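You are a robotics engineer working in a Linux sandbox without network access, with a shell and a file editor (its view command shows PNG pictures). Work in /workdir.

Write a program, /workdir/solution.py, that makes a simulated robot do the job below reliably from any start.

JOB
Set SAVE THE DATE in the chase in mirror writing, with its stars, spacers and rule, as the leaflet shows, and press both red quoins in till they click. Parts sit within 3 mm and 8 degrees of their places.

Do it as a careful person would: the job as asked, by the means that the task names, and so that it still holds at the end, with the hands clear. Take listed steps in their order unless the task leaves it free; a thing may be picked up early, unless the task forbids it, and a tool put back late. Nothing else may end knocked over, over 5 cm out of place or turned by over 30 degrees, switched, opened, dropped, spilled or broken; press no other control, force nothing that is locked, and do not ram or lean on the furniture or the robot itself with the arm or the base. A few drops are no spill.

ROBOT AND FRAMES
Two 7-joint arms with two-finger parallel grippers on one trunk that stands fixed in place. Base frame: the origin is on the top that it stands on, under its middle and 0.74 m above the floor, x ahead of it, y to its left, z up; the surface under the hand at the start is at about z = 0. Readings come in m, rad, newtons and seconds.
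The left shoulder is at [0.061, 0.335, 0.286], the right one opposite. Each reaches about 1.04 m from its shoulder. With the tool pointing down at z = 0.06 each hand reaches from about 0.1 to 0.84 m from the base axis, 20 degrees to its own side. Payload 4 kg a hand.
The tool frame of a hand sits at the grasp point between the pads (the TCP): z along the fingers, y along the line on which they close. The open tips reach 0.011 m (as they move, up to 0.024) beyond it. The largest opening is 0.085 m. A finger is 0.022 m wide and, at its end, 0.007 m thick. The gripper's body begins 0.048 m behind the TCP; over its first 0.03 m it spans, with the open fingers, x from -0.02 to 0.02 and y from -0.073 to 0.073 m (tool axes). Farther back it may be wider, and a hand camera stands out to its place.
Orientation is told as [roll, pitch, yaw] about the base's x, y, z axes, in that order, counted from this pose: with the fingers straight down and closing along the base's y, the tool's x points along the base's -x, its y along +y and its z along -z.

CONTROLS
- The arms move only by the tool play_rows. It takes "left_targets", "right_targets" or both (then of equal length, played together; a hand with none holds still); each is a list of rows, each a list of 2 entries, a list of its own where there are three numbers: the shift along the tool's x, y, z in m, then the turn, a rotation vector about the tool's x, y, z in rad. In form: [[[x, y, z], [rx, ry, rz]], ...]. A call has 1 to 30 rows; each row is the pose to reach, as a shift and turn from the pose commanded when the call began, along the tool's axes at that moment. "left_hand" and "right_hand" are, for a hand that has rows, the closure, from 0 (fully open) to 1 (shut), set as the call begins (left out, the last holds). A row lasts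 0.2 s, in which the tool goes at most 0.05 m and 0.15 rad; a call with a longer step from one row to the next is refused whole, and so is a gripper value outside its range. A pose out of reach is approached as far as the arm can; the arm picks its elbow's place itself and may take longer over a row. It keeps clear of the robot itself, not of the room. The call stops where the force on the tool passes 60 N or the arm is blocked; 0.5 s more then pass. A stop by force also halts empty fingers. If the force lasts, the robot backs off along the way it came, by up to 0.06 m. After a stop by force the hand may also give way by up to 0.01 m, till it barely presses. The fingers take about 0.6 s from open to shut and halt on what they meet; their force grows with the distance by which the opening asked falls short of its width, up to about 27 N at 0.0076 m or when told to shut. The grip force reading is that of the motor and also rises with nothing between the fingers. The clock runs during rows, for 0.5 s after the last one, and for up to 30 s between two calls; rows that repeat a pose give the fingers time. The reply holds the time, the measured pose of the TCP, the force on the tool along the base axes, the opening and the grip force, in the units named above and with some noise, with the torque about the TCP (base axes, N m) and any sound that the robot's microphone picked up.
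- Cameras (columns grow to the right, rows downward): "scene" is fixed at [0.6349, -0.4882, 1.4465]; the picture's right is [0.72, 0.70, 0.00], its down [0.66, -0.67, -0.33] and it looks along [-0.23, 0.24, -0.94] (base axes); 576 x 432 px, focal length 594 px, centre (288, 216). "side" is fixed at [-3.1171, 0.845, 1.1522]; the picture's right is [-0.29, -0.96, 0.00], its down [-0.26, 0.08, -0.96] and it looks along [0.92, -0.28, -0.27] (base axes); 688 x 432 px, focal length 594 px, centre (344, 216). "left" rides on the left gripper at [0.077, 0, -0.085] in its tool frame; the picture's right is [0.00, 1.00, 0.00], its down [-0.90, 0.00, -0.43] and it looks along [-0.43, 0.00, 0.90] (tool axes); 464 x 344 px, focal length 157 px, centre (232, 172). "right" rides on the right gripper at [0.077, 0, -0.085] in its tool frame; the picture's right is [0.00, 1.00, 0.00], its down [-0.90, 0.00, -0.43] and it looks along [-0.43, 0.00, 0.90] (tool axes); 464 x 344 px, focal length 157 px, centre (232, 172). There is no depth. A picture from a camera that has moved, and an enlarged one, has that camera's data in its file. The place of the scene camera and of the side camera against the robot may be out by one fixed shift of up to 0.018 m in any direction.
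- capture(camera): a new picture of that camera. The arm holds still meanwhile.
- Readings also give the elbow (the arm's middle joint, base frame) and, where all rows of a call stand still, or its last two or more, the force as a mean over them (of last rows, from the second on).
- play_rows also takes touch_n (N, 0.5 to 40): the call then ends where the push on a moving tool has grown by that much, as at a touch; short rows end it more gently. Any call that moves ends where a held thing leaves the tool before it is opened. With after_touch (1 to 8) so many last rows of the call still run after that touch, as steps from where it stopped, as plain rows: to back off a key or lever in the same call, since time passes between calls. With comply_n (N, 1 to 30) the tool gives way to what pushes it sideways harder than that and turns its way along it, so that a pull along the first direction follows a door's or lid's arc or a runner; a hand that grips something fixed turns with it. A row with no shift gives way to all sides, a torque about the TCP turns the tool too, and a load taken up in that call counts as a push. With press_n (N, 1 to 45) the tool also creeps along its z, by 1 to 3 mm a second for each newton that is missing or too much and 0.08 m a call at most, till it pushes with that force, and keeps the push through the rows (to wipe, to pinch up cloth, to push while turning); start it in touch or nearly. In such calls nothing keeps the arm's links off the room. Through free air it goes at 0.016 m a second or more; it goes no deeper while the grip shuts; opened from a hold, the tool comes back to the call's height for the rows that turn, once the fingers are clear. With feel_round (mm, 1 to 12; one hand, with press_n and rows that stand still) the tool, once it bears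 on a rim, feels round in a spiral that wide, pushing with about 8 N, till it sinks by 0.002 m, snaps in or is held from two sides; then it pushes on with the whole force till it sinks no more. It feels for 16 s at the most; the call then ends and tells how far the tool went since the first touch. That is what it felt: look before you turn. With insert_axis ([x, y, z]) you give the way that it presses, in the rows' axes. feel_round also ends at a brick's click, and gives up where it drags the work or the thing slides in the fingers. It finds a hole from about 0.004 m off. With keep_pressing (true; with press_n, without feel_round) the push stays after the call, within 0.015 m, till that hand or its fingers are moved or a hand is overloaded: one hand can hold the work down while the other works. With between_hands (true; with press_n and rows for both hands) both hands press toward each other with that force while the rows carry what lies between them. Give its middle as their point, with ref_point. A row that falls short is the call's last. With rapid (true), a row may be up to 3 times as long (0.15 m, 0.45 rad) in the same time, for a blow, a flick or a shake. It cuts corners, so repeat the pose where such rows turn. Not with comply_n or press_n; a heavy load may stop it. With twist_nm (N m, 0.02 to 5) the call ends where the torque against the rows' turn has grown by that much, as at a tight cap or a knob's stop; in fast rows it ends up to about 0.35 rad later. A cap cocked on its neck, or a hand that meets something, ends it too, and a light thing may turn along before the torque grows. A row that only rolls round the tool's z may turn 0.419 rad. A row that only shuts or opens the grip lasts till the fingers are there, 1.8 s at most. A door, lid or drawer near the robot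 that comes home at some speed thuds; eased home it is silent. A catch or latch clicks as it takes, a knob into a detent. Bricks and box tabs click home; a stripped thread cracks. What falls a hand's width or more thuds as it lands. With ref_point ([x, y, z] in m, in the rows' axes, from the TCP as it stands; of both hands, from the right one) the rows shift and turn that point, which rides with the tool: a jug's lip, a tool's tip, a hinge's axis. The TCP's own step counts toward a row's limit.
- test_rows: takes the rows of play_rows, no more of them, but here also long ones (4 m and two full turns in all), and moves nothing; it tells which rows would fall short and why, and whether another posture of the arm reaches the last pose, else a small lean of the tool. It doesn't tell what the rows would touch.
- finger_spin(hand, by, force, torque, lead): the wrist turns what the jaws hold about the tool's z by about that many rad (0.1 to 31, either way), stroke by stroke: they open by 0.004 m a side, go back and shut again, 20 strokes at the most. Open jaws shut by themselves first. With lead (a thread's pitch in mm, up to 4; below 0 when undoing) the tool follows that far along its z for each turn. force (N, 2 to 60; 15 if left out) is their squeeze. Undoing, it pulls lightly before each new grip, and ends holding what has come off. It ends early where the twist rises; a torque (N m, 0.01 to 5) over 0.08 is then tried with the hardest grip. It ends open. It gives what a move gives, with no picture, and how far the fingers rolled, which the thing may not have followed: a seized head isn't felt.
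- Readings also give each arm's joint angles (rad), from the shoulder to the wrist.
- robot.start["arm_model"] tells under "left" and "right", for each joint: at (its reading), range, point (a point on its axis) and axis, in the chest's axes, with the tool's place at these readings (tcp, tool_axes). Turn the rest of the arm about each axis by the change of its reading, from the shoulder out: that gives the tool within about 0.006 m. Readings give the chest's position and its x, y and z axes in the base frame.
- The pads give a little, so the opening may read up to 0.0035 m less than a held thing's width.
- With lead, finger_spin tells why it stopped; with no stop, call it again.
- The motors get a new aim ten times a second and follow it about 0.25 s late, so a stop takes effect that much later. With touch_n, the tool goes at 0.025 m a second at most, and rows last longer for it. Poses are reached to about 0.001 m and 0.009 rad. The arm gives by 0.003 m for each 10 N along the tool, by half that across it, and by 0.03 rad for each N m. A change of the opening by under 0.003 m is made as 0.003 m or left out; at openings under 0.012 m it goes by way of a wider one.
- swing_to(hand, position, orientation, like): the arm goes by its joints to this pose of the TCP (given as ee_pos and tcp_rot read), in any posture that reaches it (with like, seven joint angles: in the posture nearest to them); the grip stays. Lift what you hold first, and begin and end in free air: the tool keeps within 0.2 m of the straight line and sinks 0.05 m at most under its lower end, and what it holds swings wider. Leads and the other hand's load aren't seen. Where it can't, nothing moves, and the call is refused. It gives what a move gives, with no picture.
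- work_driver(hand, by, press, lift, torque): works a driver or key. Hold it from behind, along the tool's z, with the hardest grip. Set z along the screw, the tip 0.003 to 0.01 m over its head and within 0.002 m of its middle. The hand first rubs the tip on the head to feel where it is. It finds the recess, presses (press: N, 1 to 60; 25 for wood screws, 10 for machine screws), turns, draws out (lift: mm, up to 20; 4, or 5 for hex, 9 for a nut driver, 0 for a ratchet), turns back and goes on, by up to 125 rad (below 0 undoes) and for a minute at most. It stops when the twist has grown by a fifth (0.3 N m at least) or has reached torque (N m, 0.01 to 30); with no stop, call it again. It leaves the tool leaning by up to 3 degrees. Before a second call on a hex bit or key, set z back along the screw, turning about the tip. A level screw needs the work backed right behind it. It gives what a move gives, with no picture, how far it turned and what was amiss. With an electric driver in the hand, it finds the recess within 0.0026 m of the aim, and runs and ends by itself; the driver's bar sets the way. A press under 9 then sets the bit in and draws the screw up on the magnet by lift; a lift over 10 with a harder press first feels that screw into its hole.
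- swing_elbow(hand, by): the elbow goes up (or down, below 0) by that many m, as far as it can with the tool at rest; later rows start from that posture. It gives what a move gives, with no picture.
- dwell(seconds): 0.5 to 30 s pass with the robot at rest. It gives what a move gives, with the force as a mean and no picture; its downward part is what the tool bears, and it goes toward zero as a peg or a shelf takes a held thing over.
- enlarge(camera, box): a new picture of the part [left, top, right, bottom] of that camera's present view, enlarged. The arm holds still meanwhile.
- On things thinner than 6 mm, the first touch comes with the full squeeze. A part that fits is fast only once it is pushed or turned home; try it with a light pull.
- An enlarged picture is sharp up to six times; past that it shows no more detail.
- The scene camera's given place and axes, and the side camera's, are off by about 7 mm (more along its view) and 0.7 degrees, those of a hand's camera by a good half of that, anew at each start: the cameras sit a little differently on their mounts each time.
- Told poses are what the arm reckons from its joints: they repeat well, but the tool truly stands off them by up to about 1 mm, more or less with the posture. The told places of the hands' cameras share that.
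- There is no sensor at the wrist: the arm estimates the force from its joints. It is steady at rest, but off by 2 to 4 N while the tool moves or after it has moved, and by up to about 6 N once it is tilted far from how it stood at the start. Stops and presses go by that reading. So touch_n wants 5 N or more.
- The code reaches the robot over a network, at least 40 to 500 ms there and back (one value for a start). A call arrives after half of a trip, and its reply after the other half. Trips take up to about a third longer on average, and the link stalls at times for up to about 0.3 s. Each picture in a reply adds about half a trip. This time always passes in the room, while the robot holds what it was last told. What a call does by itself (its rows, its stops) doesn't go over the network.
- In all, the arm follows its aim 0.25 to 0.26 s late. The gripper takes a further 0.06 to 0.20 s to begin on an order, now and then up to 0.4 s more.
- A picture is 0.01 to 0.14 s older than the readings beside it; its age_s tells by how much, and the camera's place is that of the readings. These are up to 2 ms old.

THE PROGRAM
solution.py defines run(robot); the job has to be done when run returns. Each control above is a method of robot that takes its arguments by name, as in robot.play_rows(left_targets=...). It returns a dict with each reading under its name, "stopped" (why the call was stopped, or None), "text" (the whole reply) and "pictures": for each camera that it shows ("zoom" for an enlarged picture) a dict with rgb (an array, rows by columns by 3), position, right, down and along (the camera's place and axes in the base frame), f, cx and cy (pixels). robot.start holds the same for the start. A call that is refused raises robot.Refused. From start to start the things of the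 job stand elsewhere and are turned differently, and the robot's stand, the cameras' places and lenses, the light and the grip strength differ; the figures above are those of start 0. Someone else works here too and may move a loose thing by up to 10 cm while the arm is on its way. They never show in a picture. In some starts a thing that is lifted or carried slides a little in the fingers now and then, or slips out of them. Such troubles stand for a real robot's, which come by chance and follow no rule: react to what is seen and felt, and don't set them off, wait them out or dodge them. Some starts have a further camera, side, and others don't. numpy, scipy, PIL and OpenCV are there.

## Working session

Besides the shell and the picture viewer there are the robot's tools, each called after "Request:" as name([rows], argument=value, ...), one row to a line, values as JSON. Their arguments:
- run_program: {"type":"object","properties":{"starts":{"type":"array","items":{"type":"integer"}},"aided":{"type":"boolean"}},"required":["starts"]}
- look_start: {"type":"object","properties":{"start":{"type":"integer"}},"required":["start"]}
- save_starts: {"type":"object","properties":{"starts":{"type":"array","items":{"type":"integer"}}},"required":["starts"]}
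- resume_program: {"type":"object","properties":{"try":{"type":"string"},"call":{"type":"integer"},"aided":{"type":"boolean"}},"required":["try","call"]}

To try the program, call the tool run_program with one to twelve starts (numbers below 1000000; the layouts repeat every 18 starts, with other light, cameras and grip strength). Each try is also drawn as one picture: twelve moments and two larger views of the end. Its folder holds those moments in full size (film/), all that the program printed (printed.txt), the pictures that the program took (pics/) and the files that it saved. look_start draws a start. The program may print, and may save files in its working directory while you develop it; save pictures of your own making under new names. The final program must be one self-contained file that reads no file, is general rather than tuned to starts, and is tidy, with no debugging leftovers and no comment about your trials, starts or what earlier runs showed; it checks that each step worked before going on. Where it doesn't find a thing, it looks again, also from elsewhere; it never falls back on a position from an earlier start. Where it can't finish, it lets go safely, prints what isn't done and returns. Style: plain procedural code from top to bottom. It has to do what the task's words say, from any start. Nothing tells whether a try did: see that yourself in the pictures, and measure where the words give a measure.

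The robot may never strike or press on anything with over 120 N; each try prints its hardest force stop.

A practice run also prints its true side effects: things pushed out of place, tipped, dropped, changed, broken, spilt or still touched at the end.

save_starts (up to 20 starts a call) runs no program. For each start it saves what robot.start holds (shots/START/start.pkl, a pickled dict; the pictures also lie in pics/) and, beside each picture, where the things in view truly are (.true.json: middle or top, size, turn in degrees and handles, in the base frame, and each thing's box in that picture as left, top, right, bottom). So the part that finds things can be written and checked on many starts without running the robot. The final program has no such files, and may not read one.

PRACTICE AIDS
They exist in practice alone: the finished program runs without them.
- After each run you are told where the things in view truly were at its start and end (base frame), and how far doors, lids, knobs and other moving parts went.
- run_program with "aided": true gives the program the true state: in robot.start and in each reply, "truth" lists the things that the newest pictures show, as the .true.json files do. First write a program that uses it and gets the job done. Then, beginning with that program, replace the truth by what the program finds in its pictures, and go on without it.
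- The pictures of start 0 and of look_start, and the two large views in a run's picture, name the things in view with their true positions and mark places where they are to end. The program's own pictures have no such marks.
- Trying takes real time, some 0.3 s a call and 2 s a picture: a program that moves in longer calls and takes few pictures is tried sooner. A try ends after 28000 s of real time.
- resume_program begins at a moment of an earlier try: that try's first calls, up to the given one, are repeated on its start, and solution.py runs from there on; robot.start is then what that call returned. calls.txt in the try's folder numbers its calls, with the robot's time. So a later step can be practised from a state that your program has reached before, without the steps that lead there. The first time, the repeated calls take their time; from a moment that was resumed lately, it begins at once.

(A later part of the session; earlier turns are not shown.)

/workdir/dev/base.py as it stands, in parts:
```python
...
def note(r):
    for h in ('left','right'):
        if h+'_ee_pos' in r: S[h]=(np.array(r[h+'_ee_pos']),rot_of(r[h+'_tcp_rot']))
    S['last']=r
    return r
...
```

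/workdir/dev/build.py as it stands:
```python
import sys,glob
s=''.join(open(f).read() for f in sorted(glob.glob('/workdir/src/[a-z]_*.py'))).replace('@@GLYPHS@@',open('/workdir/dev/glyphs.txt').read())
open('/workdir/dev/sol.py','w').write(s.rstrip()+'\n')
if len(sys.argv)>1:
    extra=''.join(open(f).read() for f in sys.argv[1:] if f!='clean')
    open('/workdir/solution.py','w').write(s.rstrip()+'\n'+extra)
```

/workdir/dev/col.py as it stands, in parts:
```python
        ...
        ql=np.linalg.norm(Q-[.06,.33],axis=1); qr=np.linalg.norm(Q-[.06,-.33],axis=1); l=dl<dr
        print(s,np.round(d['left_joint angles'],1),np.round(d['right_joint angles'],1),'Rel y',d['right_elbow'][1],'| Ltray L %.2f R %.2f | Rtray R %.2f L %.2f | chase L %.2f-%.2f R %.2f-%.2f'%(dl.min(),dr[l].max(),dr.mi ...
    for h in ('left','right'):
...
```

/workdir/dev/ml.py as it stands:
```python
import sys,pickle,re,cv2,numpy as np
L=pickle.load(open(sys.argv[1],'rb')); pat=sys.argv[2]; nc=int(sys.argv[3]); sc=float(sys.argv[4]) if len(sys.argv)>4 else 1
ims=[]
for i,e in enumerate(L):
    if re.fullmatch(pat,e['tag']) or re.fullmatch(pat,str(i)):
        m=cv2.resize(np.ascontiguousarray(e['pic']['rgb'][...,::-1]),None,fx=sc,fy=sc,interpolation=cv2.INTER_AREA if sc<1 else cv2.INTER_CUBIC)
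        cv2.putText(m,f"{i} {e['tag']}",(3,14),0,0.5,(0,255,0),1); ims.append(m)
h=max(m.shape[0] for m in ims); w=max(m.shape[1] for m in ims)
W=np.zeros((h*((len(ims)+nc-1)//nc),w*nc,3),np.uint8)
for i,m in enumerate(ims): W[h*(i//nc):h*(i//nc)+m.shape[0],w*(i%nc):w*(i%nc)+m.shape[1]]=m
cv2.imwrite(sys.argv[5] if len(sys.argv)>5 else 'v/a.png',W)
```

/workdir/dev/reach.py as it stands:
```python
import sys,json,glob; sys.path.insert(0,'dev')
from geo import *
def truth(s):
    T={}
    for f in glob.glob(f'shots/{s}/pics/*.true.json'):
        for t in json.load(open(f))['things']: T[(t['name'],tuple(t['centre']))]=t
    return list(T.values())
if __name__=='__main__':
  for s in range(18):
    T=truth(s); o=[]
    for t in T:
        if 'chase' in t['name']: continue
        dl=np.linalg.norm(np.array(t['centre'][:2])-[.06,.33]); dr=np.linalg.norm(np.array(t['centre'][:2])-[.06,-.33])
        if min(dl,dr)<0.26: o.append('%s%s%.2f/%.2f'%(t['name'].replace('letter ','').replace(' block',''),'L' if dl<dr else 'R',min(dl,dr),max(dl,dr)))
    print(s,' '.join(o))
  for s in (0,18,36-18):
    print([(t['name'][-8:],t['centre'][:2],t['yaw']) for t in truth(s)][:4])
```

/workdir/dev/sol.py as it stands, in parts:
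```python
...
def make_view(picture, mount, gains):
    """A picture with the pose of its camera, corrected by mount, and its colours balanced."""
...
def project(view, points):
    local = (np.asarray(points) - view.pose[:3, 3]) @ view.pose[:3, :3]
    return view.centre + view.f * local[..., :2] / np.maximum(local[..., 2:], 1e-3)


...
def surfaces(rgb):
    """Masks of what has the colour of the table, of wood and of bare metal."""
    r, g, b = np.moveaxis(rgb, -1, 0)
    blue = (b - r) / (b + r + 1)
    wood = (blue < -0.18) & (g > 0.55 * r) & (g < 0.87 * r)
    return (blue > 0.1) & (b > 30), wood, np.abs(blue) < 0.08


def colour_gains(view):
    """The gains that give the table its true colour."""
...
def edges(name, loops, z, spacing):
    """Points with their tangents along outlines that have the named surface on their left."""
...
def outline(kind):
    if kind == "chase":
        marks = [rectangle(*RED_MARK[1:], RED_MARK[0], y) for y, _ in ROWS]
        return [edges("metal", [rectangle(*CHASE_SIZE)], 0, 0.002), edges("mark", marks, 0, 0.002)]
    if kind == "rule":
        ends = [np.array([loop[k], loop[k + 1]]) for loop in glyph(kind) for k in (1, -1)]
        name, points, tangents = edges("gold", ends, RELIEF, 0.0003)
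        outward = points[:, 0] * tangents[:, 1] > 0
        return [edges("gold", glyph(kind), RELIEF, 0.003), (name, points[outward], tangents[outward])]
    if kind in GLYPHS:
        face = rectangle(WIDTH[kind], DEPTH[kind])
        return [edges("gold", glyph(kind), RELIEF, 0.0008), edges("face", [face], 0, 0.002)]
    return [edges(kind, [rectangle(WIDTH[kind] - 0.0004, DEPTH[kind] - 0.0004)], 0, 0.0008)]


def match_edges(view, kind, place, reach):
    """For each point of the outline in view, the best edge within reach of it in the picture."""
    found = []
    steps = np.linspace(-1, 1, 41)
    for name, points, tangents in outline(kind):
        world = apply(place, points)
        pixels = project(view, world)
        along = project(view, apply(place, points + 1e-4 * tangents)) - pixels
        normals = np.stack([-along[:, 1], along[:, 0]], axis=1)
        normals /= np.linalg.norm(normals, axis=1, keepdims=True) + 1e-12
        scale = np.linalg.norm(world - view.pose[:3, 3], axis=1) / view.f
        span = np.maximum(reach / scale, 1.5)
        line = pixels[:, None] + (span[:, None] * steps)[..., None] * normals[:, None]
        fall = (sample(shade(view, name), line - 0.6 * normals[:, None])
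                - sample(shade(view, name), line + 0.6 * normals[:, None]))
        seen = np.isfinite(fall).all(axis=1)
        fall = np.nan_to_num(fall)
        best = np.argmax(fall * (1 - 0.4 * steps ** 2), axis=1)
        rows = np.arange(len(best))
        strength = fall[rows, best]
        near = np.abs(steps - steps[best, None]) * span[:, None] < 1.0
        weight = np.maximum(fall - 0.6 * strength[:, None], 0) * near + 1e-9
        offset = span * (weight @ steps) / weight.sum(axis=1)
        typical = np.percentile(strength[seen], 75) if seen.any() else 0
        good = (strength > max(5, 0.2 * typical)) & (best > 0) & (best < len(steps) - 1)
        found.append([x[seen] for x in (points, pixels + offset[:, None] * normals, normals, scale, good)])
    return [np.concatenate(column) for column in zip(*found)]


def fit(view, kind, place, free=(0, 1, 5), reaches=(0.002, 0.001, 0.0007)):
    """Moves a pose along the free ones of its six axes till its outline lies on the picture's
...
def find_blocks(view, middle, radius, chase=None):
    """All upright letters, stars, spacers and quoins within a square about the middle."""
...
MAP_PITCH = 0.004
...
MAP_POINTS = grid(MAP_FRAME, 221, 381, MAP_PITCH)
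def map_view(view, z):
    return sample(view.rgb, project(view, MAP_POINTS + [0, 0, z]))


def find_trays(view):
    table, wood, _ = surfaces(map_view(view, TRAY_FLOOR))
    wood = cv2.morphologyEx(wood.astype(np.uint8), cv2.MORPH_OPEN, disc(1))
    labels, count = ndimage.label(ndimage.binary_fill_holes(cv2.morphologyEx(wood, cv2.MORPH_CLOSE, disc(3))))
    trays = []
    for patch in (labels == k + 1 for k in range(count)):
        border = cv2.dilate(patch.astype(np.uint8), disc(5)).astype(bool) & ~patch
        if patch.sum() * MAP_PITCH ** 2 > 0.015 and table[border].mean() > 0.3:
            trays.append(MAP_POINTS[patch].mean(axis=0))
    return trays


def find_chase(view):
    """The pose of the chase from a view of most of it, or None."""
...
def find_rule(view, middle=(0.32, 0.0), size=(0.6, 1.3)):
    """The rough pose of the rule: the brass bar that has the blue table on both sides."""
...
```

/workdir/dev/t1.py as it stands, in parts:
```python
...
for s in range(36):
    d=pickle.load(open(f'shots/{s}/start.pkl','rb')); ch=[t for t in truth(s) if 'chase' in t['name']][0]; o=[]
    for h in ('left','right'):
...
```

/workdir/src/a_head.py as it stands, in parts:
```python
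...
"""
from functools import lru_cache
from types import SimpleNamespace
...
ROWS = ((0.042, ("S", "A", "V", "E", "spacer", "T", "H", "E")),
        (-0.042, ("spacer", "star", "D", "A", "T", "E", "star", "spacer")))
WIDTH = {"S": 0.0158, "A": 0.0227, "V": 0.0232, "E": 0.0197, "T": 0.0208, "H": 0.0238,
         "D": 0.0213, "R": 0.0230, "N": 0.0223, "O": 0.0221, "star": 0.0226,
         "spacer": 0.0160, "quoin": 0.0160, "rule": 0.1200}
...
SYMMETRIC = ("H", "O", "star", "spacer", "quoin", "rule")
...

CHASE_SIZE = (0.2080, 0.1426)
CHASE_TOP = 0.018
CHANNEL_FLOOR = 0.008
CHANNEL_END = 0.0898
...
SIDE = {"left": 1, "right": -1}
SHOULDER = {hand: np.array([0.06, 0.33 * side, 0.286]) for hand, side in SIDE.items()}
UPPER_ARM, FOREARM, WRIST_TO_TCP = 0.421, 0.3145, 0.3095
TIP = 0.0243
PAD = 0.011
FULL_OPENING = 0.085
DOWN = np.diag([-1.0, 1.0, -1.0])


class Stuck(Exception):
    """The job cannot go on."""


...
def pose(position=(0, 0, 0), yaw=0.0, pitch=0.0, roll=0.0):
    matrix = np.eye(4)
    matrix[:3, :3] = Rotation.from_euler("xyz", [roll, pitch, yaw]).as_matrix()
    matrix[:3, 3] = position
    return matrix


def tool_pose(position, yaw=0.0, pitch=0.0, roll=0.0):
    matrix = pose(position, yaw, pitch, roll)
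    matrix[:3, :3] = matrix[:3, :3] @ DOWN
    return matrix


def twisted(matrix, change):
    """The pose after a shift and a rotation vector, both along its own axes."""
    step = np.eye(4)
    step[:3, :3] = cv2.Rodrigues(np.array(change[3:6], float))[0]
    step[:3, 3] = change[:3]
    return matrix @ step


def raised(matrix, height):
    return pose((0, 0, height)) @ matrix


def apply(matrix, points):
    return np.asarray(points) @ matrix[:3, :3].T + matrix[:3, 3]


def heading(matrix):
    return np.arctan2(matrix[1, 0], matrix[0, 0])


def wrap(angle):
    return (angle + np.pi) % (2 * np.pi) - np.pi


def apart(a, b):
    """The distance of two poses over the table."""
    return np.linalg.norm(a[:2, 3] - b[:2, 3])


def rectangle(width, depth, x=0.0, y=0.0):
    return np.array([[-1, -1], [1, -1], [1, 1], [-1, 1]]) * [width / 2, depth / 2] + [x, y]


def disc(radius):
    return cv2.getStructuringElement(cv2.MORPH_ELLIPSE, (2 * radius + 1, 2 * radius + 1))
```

```bash
cd /workdir && python3 - <<'E'
s=open('src/a_head.py').read()
s=s.replace('CHASE_SIZE = (0.2080, 0.1426)\nCHASE_TOP = 0.018\n','CHASE_SIZE = (0.210, 0.144)\nCHASE_TOP = 0.018\nCHASE_BEVEL = 0.0013\n')
open('src/a_head.py','w').write(s)
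s=open('src/b_see.py').read()
s=s.replace('''        return [edges("metal", [rectangle(*CHASE_SIZE)], 0, 0.002), edges("mark", marks, 0, 0.002)]''','''        return [edges("metal", [rectangle(*CHASE_SIZE)], -CHASE_BEVEL, 0.002),
                edges("mark", marks, 0, 0.002)]''')
s=s.replace('''    for name, points, tangents in outline(kind):
        world = apply(place, points)
''','''    for name, points, tangents in outline(kind):
        if name == "metal":
            # Where a side wall shows, the metal ends at the foot of that wall.
            eye = apply(np.linalg.inv(place), view.pose[:3, 3])
            shows = np.cross(tangents, eye - points)[:, 2] < 0
            points = points - np.outer(shows, [0, 0, CHASE_TOP - 2 * CHASE_BEVEL])
        world = apply(place, points)
''')
open('src/b_see.py','w').write(s)
E
cat > src/c_reach.py <<'E'
# ------------------------------------------------------------------------------------- reach

def wrist_offset(hand, tool):
    return tool[:3, 3] - WRIST_TO_TCP * tool[:3, 2] - SHOULDER[hand]


def posture(hand, tool):
    """The joint angles that put a hand at a pose with the elbow up, or as near as they can."""
    x, y, z = wrist_offset(hand, tool)
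    bend = (x * x + y * y + z * z - UPPER_ARM ** 2 - FOREARM ** 2) / (2 * UPPER_ARM * FOREARM)
    elbow = math.acos(min(max(bend, -1), 1))
    azimuth = math.atan2(y, x)
    shoulder = (math.atan2(math.hypot(x, y), z)
                - math.atan2(FOREARM * math.sin(elbow), UPPER_ARM + FOREARM * math.cos(elbow)))
    rest = pose(yaw=azimuth, pitch=shoulder + elbow)[:3, :3].T @ tool[:3, :3] * [-1, -1, 1]
    side = SIDE[hand]
    return [-side * azimuth, shoulder, 0.0, elbow, side * math.atan2(rest[1, 2], rest[0, 2]),
            math.acos(min(max(rest[2, 2], -1), 1)), side * math.atan2(rest[2, 1], -rest[2, 0])]


def twist(hand, tool):
    """How far the camera is turned from pointing away from the arm's own base."""
    x, y, _ = tool[:3, 3] - SHOULDER[hand]
    return wrap(angles(tool)[0] + np.pi - math.atan2(y, x))


def strain(hand, tool):
    """How awkward a pose is for an arm: zero with room to spare, infinite where it cannot be held."""
    span = np.linalg.norm(wrist_offset(hand, tool))
    if not NEAREST_WRIST < span < FARTHEST_WRIST:
        return np.inf
    joints = posture(hand, tool)
    roll = max(abs(joints[6]), abs(twist(hand, tool)))
    camera = apply(tool, CAMERA)
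    gap = min(math.dist(point[:2], base[:2]) for point in (camera, tool[:2, 3]) for base in SHOULDER.values())
    if roll > 2.8 or joints[5] > 1.95 or abs(joints[4]) > 2.2 or gap < 0.115:
        return np.inf
    return (2 * max(roll - 1.8, 0) ** 2 + 20 * max(span - 0.66, 0) + 30 * max(0.26 - span, 0)
            + 10 * max(0.16 - gap, 0))


def within_reach(hand, tool):
    """The pose, moved toward or away from the arm's base as far as its reach demands."""
    offset = wrist_offset(hand, tool)
    radius = np.linalg.norm(offset[:2])
    near, far = (math.sqrt(max(span ** 2 - offset[2] ** 2, 0.01)) for span in (NEAREST_WRIST, FARTHEST_WRIST))
    return pose([*offset[:2] * (np.clip(radius, near, far) / radius - 1), 0]) @ tool


def glide(hand, start, goal, step):
    """Poses in steps from start to goal, turning the way that keeps the last joint in range."""
    ends = np.array([[*tool[:3, 3], twist(hand, tool), *angles(tool)[1:]] for tool in (start, goal)])
    count = 1
    while True:
        poses = []
        for x, y, z, turn, pitch, roll in np.linspace(*ends, count + 1)[1:-1]:
            azimuth = math.atan2(y - SHOULDER[hand][1], x - SHOULDER[hand][0])
            poses.append(within_reach(hand, tool_pose((x, y, z), azimuth + turn - np.pi, pitch, roll)))
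        poses.append(goal)
        rows = np.array([row(a, b) for a, b in zip([start] + poses, poses)])
        excess = (np.linalg.norm(rows, axis=2) / [step, 0.14]).max()
        if excess <= 1:
            return poses
        count = max(count + 1, int(count * excess))


def row(start, goal):
    """The shift and the turn that lead from one pose to another, along the axes of the first."""
    change = np.linalg.inv(start) @ goal
    return [change[:3, 3].tolist(), Rotation.from_matrix(change[:3, :3]).as_rotvec().tolist()]


E
python3 - <<'E'
s=open('/workdir/src/a_head.py').read()
s=s.replace('from functools import','import math\nfrom functools import')
s=s.replace('''    matrix = np.eye(4)
    matrix[:3, :3] = Rotation.from_euler("xyz", [roll, pitch, yaw]).as_matrix()
    matrix[:3, 3] = position
    return matrix
''','''    (cy, cp, cr), (sy, sp, sr) = ([f(a) for a in (yaw, pitch, roll)] for f in (math.cos, math.sin))
    return np.array([[cy * cp, cy * sp * sr - sy * cr, cy * sp * cr + sy * sr, position[0]],
                     [sy * cp, sy * sp * sr + cy * cr, sy * sp * cr - cy * sr, position[1]],
                     [-sp, cp * sr, cp * cr, position[2]],
                     [0, 0, 0, 1]])
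''')
s=s.replace('''    matrix = pose(position, yaw, pitch, roll)
    matrix[:3, :3] = matrix[:3, :3] @ DOWN
    return matrix
''','''    return pose(position, yaw, pitch, roll) @ DOWN


def angles(tool):
    """The yaw, pitch and roll of a tool pose."""
    matrix = tool @ DOWN
    return heading(matrix), math.asin(-matrix[2, 0]), math.atan2(matrix[2, 1], matrix[2, 2])
''')
s=s.replace('DOWN = np.diag([-1.0, 1.0, -1.0])','DOWN = np.diag([-1.0, 1.0, -1.0, 1.0])')
s=s.replace('TIP = 0.0243\n','NEAREST_WRIST, FARTHEST_WRIST = 0.243, 0.712\nCAMERA = np.array([0.077, 0.0, -0.085])\nTIP = 0.0243\n')
open('/workdir/src/a_head.py','w').write(s)
E
python3 dev/build.py; cat > dev/t5.py <<'E'
import sys,pickle,time; sys.path.insert(0,'dev')
from sol import *
from reach import truth
for s in (0,1,2):
    d=pickle.load(open(f'shots/{s}/start.pkl','rb'))
    for h in SIDE:
        r=d[h+'_tcp_rot']; t=tool_pose(d[h+'_ee_pos'],r[2],r[1],r[0]); print(h,np.round(posture(h,t),2),d[h+'_joint angles'],round(twist(h,t),2))
FL=pose(yaw=np.pi)
def grip(flip,lean): return tool_pose((0,0,0.017),flip*np.pi,lean)
leans=np.arange(-7,8)*0.05
for s in range(18):
    T=truth(s); ch=[t for t in T if 'chase' in t['name']][0]; C=pose((*ch['centre'][:2],0.018),np.radians(ch['yaw']))
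    B=[(t['name'].replace('letter ','').replace(' block',''),pose((*t['centre'][:2],0.0255),np.radians(t['yaw']))) for t in T if 'chase' not in t['name']]
    B=[(k.upper() if len(k)==1 else k,p) for k,p in B]
    out=[]; mx=0
    for y,kinds in ROWS:
        x=CHANNEL_END
        for k in kinds+('quoin',):
            D=C@pose((x-WIDTH[k]/2,y,0.0105)); x-=WIDTH[k]
            dl=min([abs(l) for h in SIDE for f in (0,1) for l in leans if strain(h,D@grip(f,l))<9 and strain(h,raised(D@grip(f,l),.035))<9] or [9]); mx=max(mx,dl)
            best=(np.inf,)
            for i,(kk,P) in enumerate(B):
                if kk!=k: continue
                for h in SIDE:
                  for f in (0,1):
                    for g in ((0,1) if k=='spacer' else (0,)):
                      for l in leans:
                        G=grip(f,l); DD=D@(FL if g else np.eye(4))
                        c=10*abs(l)+max(strain(h,P@G),strain(h,raised(P@G,.035)))+max(strain(h,DD@G),strain(h,raised(DD@G,.035)))
                        if c<best[0]: best=(c,i,h,l)
            if not any(kk==k for kk,P in B): continue
            if best[0]==np.inf: out.append(k+':RELAY'); B.pop([kk for kk,P in B].index(k))
            else:
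                B.pop(best[1])
                if abs(best[3])>0.01: out.append('%s:%s%.2f'%(k,best[2][0],abs(best[3])))
    print(s,'destlean %.2f'%mx,' '.join(out))
E
python3 dev/t5.py
```

```text
left [0.55 0.41 0.   1.55 0.   1.18 2.59] [0.237, 0.456, -0.469, 1.536, 0.216, 1.199, 2.4] -2.59
right [ 0.13 -0.03  0.    1.76  0.    1.42  3.01] [1.943, -0.548, 1.164, 1.78, 0.499, 1.597, 2.316] 3.01
left [ 0.31  0.13  0.    1.64 -0.    1.37  2.83] [-0.674, 0.489, -1.501, 1.609, 0.49, 1.501, 2.286] -2.83
right [ 0.46  0.26  0.    1.44 -0.    1.44  2.68] [-0.03, 0.335, -0.696, 1.419, 0.213, 1.466, 2.482] 2.68
left [-0.21  0.22  0.    1.58 -0.    1.34 -2.93] [0.583, 0.321, 1.086, 1.6, -0.288, 1.393, -2.609] 2.93
right [ 0.84  0.39  0.    1.32 -0.    1.44  2.3 ] [0.846, 0.387, 0.019, 1.314, -0.007, 1.438, 2.313] 2.3
0 destlean 0.00 S:r0.10 star:r0.10 star:r0.05
1 destlean 0.00 
2 destlean 0.00 A:r0.15 T:r0.05
3 destlean 0.00 A:r0.10 spacer:r0.05 A:r0.25 star:l0.05
4 destlean 0.00 T:r0.15
5 destlean 0.00 spacer:l0.30 A:l0.10 T:r0.25
6 destlean 0.00 A:l0.20
7 destlean 0.00 T:l0.05
8 destlean 0.00 H:l0.10 T:l0.05
9 destlean 0.00 T:r0.05 T:r0.10
10 destlean 0.00 
11 destlean 0.00 
12 destlean 0.00 A:r0.10 T:l0.05 star:l0.20
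13 destlean 0.00 T:l0.25
14 destlean 0.00 E:r0.20 star:l0.05
15 destlean 0.00 A:r0.20
16 destlean 0.00 
17 destlean 0.00 T:l0.25
```

```bash
cd /workdir && python3 - <<'E'
s=open('/workdir/src/a_head.py').read()
s=s.replace('''class Stuck(Exception):
    """The job cannot go on."""
''','''BITE = 0.008
CARRY_HEIGHT = 0.045
HALF_TURN = np.diag([-1.0, -1.0, 1.0, 1.0])


class Mishap(Exception):
    """A step did not work out and has to be tried afresh."""


class Stuck(Exception):
    """The job cannot go on."""
''').replace('DOWN = np.diag([-1.0, 1.0, -1.0, 1.0])\n\n\n','DOWN = np.diag([-1.0, 1.0, -1.0, 1.0])\n')
open('/workdir/src/a_head.py','w').write(s)
E
cat > src/d_move.py <<'E'
# ------------------------------------------------------------------------------------ moving

def note(world, reply):
    """Keeps the readings of a reply."""
    world.readings = reply
    for hand in SIDE:
        roll, pitch, yaw = reply[f"{hand}_tcp_rot"]
        world.tools[hand] = tool_pose(reply[f"{hand}_ee_pos"], yaw, pitch, roll)
    return reply


def tool_of(world):
    return world.tools[world.hand]


def reading(world, name):
    return world.readings[f"{world.hand}_{name}"]


def play(world, poses, **options):
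    """Leads the working hand through the poses. Gives the reason if it was stopped."""
    options[f"{world.hand}_targets"] = [row(tool_of(world), goal) for goal in poses]
    return note(world, world.robot.play_rows(**options))["stopped"]


def move(world, goal, step=0.04):
    """Goes straight to a pose through free air."""
    while True:
        poses = glide(world.hand, tool_of(world), goal, step)
        batch = poses[:20]
        stopped = play(world, batch + batch[-1:])
        shift, turn = np.linalg.norm(row(tool_of(world), batch[-1]), axis=1)
        if stopped or shift > 0.006 or turn > 0.05:
            raise Mishap(stopped or "the arm falls short")
        if len(poses) == len(batch):
            return


def feel(world, goal, force, step=0.004):
    """Goes slowly toward a pose close by. Tells whether a touch ended the move."""
    poses = glide(world.hand, tool_of(world), goal, max(step, math.dist(tool_of(world)[:3, 3], goal[:3, 3]) / 25))
    return play(world, poses, touch_n=force) is not None


def set_fingers(world, opening):
    play(world, [tool_of(world)] * 3, **{f"{world.hand}_hand": 1 - opening / FULL_OPENING})
    return reading(world, "grip_width")


def room_at(world, points):
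    """How far points are from the edge of the open ground; below zero beyond it."""
    local = (np.asarray(points)[..., :2] - MAP_POINTS[0, 0, :2]) * [1, -1] / MAP_PITCH
    j, i = np.moveaxis(np.clip(np.round(local).astype(int), 0, np.array(world.room.shape[::-1]) - 1), -1, 0)
    return world.room[i, j]


def intrusion(world, tool):
    """How far the fingers or the camera come too close to what stands round the open ground."""
    return max(0.05 - room_at(world, tool[:3, 3]), 0.02 - room_at(world, apply(tool, CAMERA)), 0)


def route(world, goal):
    """The poses to head for: the goal, after a detour if the straight way intrudes anywhere."""
    hand, start = world.hand, tool_of(world)

    def cost(goals):
        poses = [tool for a, b in zip([start] + goals, goals) for tool in glide(hand, a, b, 0.04)]
        return max(intrusion(world, tool) for tool in poses) + 0.0002 * len(poses)

    if cost([goal]) < max(intrusion(world, start), intrusion(world, goal)) + 0.015:
        return [goal]
    z = max(start[2, 3], goal[2, 3])
    spots = MAP_POINTS[::15, ::15][world.room[::15, ::15] > 0.08]
    detours = [facing(hand, (x, y, z), twist(hand, end)) for x, y, _ in spots for end in (start, goal)]
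    return min([[goal]] + [[via, goal] for via in detours if strain(hand, via) < np.inf], key=cost)


def swing(world, goal):
    """Goes by the joints to a pose high above the table, ending with the elbow up."""
    yaw, pitch, roll = angles(goal)
    reply = note(world, world.robot.swing_to(hand=world.hand, position=goal[:3, 3].tolist(),
                                             orientation=[roll, pitch, yaw], like=posture(world.hand, goal)))
    if reply["stopped"]:
        raise Stuck(reply["stopped"])


def above(hand, tool):
    """A pose well above another, from which the arm can swing clear of everything."""
    offset = tool[:2, 3] - SHOULDER[hand][:2]
    radius = np.linalg.norm(offset)
    x, y = SHOULDER[hand][:2] + offset * np.clip(radius, 0.34, 0.52) / radius
    return facing(hand, (x, y, 0.32), np.clip(twist(hand, tool), -2.4, 2.4))


def parking(hand):
    return tool_pose((0.35, 0.25 * SIDE[hand], 0.48), np.pi / 2 * SIDE[hand])


def park(world):
    if world.hand is not None:
        if tool_of(world)[2, 3] < 0.3:
            move(world, above(world.hand, tool_of(world)))
        swing(world, parking(world.hand))
        world.hand = None


def travel(world, hand, goal, step=0.04):
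    """Brings a hand to a pose above the work, with the other one out of the way."""
    if world.hand != hand:
        park(world)
        world.hand = hand
        swing(world, above(hand, goal))
    for waypoint in route(world, goal):
        move(world, waypoint, step)
    sag = SHOULDER[hand][2] + UPPER_ARM * math.cos(posture(hand, goal)[1]) - reading(world, "elbow")[2]
    print(f"   travel {hand} {np.round(goal[:3, 3], 3)} sag {sag:.3f} q {reading(world, 'joint angles')}")  #D
    if sag > 0.03:
        note(world, world.robot.swing_elbow(hand=hand, by=float(sag)))


# ----------------------------------------------------------------------------------- looking

def look(world, points=None):
    """A view by the working hand's camera, enlarged to the given points."""
    hand, camera = world.hand, world.cameras[world.hand]
    if points is None:
        picture = world.robot.capture(camera=hand)["pictures"][hand]
    else:
        camera.pose = tool_of(world) @ camera.on_tool @ camera.mount
        pixels = np.clip(project(camera, points), 0, camera.size)
        low, high = pixels.min(axis=0), pixels.max(axis=0)
        size = camera.size * max(*(high - low) / camera.size, 1 / 6)
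        corner = np.clip((low + high - size) / 2, 0, camera.size - size)
        box = np.round([*corner, *(corner + size)]).astype(int).tolist()
        picture = world.robot.enlarge(camera=hand, box=box)["pictures"]["zoom"]
    return make_view(picture, camera.mount, camera.gains)


def corners(place, width, depth):
    return apply(place, np.c_[rectangle(width, depth), np.zeros(4)])


def remember(world, parts):
    """Takes newly seen parts into the list of loose ones, in place of what was thought to be there."""
    for part in parts:
        if any(apart(part.pose, world.chase @ place.pose) < 0.008 for place in world.done):
            continue
        former = [old for old in world.loose if apart(old.pose, part.pose) < 0.013]
        if part.kind in SYMMETRIC:
            # A part that looks the same both ways up is taken to stand as it did, or as the letters by it.
            like = ([old for old in former if old.kind == part.kind]
                    or [other for other in parts + world.loose
                        if other.kind not in SYMMETRIC and apart(other.pose, part.pose) < 0.15])
            if sum(other.pose[:2, 0] @ part.pose[:2, 0] for other in like) < 0:
                part.pose = part.pose @ HALF_TURN
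        world.loose = [old for old in world.loose if all(old is not gone for gone in former)] + [part]


def forget(world, part):
    world.loose = [other for other in world.loose if other is not part]


def calibrate(world, hand, tray):
    """Works out how a hand's camera sits on it, from views of a tray at several turns and heights."""
    camera = world.cameras[hand]
    views, spots, sights = [], [], []
    for turn, z in ((-1.7, 0.19), (-0.9, 0.10), (0.0, 0.19), (0.9, 0.10), (1.7, 0.19)):
        tool = facing(hand, (*tray[:2], z), turn) @ pose((-0.04, 0, 0))
        travel(world, hand, within_reach(hand, tool, margin=0.03))
        views.append(look(world, corners(pose(tray), 1.2 * z, 1.2 * z)))
        for block in find_blocks(views[-1], tray, 0.16, world.chase):
            middle = block.pose[:3, 3]
            known = [k for k, spot in enumerate(spots) if math.dist(spot, middle) < 0.025]
            sights.append((views[-1], known[0] if known else len(spots), project(views[-1], middle)))
            spots += [] if known else [middle]
    if len(sights) - len(spots) < 8:
        return False

    def misses(unknowns):
        mount = twisted(np.eye(4), unknowns[:6])
        for view in views:
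            view.pose = view.told @ mount
        points = np.c_[unknowns[6:].reshape(-1, 2), np.array(spots)[:, 2]]
        errors = [(project(view, points[k]) - pixel) * view.pose[2, 3] / view.f for view, k, pixel in sights]
        return np.r_[np.ravel(errors), 0.01 * unknowns[:6]]

    result = least_squares(misses, np.r_[np.zeros(6), np.array(spots)[:, :2].ravel()],
                           loss="cauchy", f_scale=0.0005, x_scale=0.001)
    print(f"calibrated {hand} {np.round(result.x[:6] * 1000, 2)} median {np.median(np.abs(result.fun)) * 1000:.3f} sights {len(sights)} spots {len(spots)}")  #D
    if np.median(np.abs(misses(result.x))) > 0.0005:
        return False
    camera.mount = twisted(np.eye(4), result.x[:6])
    for view in views[1::2] + views[::2]:
        remember(world, find_blocks(view, tray, 0.16, world.chase))
    return True


def open_ground(table, world):
    """For each point of the map, how far it lies inside the table top that is seen to be open."""
    local = np.abs(apply(np.linalg.inv(world.chase), MAP_POINTS)[..., :2])
    chase = np.all(local < np.array(CHASE_SIZE) / 2, axis=-1)
    ground = (table | chase).astype(np.uint8)
    labels, _ = ndimage.label(cv2.morphologyEx(cv2.morphologyEx(ground, cv2.MORPH_CLOSE, disc(7)),
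                                               cv2.MORPH_OPEN, disc(3)))
    ground = labels == labels[chase].max()
    return MAP_PITCH * (ndimage.distance_transform_edt(ground) - ndimage.distance_transform_edt(~ground))


def survey(world):
    """Raises both hands, finds the chase, the trays and the rule, and calibrates both cameras."""
    for world.hand in SIDE:
        set_fingers(world, FULL_OPENING)
        start = tool_of(world)
        play(world, [raised(start, share * max(0.38 - start[2, 3], 0)) for share in np.linspace(0.1, 1, 10)])
    for hand in sorted(SIDE, key=lambda hand: SIDE[hand] * world.tools[hand][1, 3]):
        world.hand = hand
        note(world, world.robot.swing_elbow(hand=hand, by=0.3))
        swing(world, parking(hand))
        world.cameras[hand].gains = colour_gains(look(world))
        world.hand = None

    seen = np.zeros(MAP_POINTS.shape[:2], bool)
    for count, (hand, x, y) in enumerate((("left", 0.31, 0.06), ("right", 0.31, -0.06),
                                          ("left", 0.25, -0.04), ("right", 0.40, 0.02))):
        park(world)
        world.hand = hand
        swing(world, tool_pose((x, y, 0.44), np.pi))
        view = look(world)
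        trays = find_trays(view)
        seen |= surfaces(map_view(view, 0))[0] | np.any([tray.area for tray in trays], axis=0)
        world.trays += [new for new in trays if all(math.dist(new.middle, old.middle) > 0.1 for old in world.trays)]
        world.chase = find_chase(view) if world.chase is None else world.chase
        rule = find_rule(view)
        if world.chase is not None and rule is not None:
            remember(world, [SimpleNamespace(kind="rule", pose=rule)])
        if count and world.chase is not None and len(world.trays) > 1:
            break
    if world.chase is None or not world.trays:
        raise Stuck("the chase or the trays are nowhere to be seen")
    world.room = open_ground(seen, world)
    print("chase", np.round(world.chase[:3, 3], 4), np.degrees(heading(world.chase)), "trays", [np.round(t.middle, 3) for t in world.trays], "rule", rule if rule is None else np.round(rule[:3, 3], 3))  #D

    for hand in sorted(SIDE, key=lambda hand: hand != world.hand):
        trays = sorted(world.trays, key=lambda tray: math.dist(tray.middle, SHOULDER[hand]))
        if not any(calibrate(world, hand, tray.middle) for tray in trays + trays):
            raise Stuck(f"the {hand} camera does not show the blocks clearly")
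    print("loose", " ".join(f"{p.kind}({p.pose[0, 3]:.3f},{p.pose[1, 3]:.3f},{np.degrees(heading(p.pose)):.0f})" for p in world.loose))  #D


E
python3 - <<'E'
s=open('/workdir/src/c_reach.py').read()
s=s.replace('''def strain(hand, tool):''','''def facing(hand, position, turn, pitch=0.0, roll=0.0):
    """The tool pose at a position that has the given twist."""
    x, y, _ = np.array(position) - SHOULDER[hand]
    return tool_pose(position, math.atan2(y, x) + turn - np.pi, pitch, roll)


def strain(hand, tool):''')
s=s.replace('''        poses = []
        for x, y, z, turn, pitch, roll in np.linspace(*ends, count + 1)[1:-1]:
            azimuth = math.atan2(y - SHOULDER[hand][1], x - SHOULDER[hand][0])
            poses.append(within_reach(hand, tool_pose((x, y, z), azimuth + turn - np.pi, pitch, roll)))
        poses.append(goal)
''','''        poses = [within_reach(hand, facing(hand, between[:3], *between[3:]))
                 for between in np.linspace(*ends, count + 1)[1:-1]] + [goal]
''')
s=s.replace('def within_reach(hand, tool):','def within_reach(hand, tool, margin=-0.004):')
s=s.replace('''    near, far = (math.sqrt(max(span ** 2 - offset[2] ** 2, 0.01)) for span in (NEAREST_WRIST, FARTHEST_WRIST))
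''','''    near, far = (math.sqrt(max(span ** 2 - offset[2] ** 2, 0.2 ** 2))
                 for span in (NEAREST_WRIST + margin, FARTHEST_WRIST - margin))
''')
s=s.replace('''        if excess <= 1:
            return poses''','''        if excess <= 1 or count > 200:
            return poses''')
s=s.replace('[step, 0.14]','[step, 0.135]')
open('/workdir/src/c_reach.py','w').write(s)
s=open('/workdir/src/b_see.py').read()
s=s.replace("trays.append(MAP_POINTS[patch].mean(axis=0))","trays.append(SimpleNamespace(middle=MAP_POINTS[patch].mean(axis=0), area=patch))")
open('/workdir/src/b_see.py','w').write(s)
E
cat > dev/t6.py <<'E'
import sys,pickle,time; sys.path.insert(0,'dev')
from sol import *
L=pickle.load(open('runs/005_start1/log.pkl','rb')); m=twisted(np.eye(4),np.load('dev/x1.npy')[:6])
d=pickle.load(open('shots/1/start.pkl','rb'))
gn=colour_gains(make_view(d['pictures']['right'],np.eye(4),1))
ims=[]
for e in L:
    if e['tag']=='rule':
        v=make_view(e['pic'],m,gn); r=find_rule(v); print(None if r is None else (np.round(r[:3,3],4),np.degrees(heading(r))))
        if r is not None:
            p,s=fit(v,'rule',r); print('  ',np.round(p[:3,3],4),np.degrees(heading(p)),s)
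E
python3 dev/build.py; python3 dev/t6.py; python3 dev/ml.py runs/005_start1/log.pkl 'rule|grip0.5|grip0.85' 3 1 v/a.png
```

```text
(array([ 0.4945, -0.0343,  0.0205]), np.float64(-93.147625850212))
   [ 0.4944 -0.0343  0.0205] -92.83902566418948 0.7065217391304348
(array([ 0.4949, -0.0263,  0.0205]), np.float64(-92.82125460040653))
   [ 0.495  -0.0273  0.0205] -92.83337102137766 0.7989130434782609
(array([ 0.4946, -0.036 ,  0.0205]), np.float64(-92.9853664837134))
   [ 0.4945 -0.0373  0.0205] -92.84017319198657 0.592391304347826
(array([ 0.494 , -0.03  ,  0.0205]), np.float64(-92.8794936190649))
   [ 0.4946 -0.0317  0.0205] -92.87646602752736 0.8152173913043478
```

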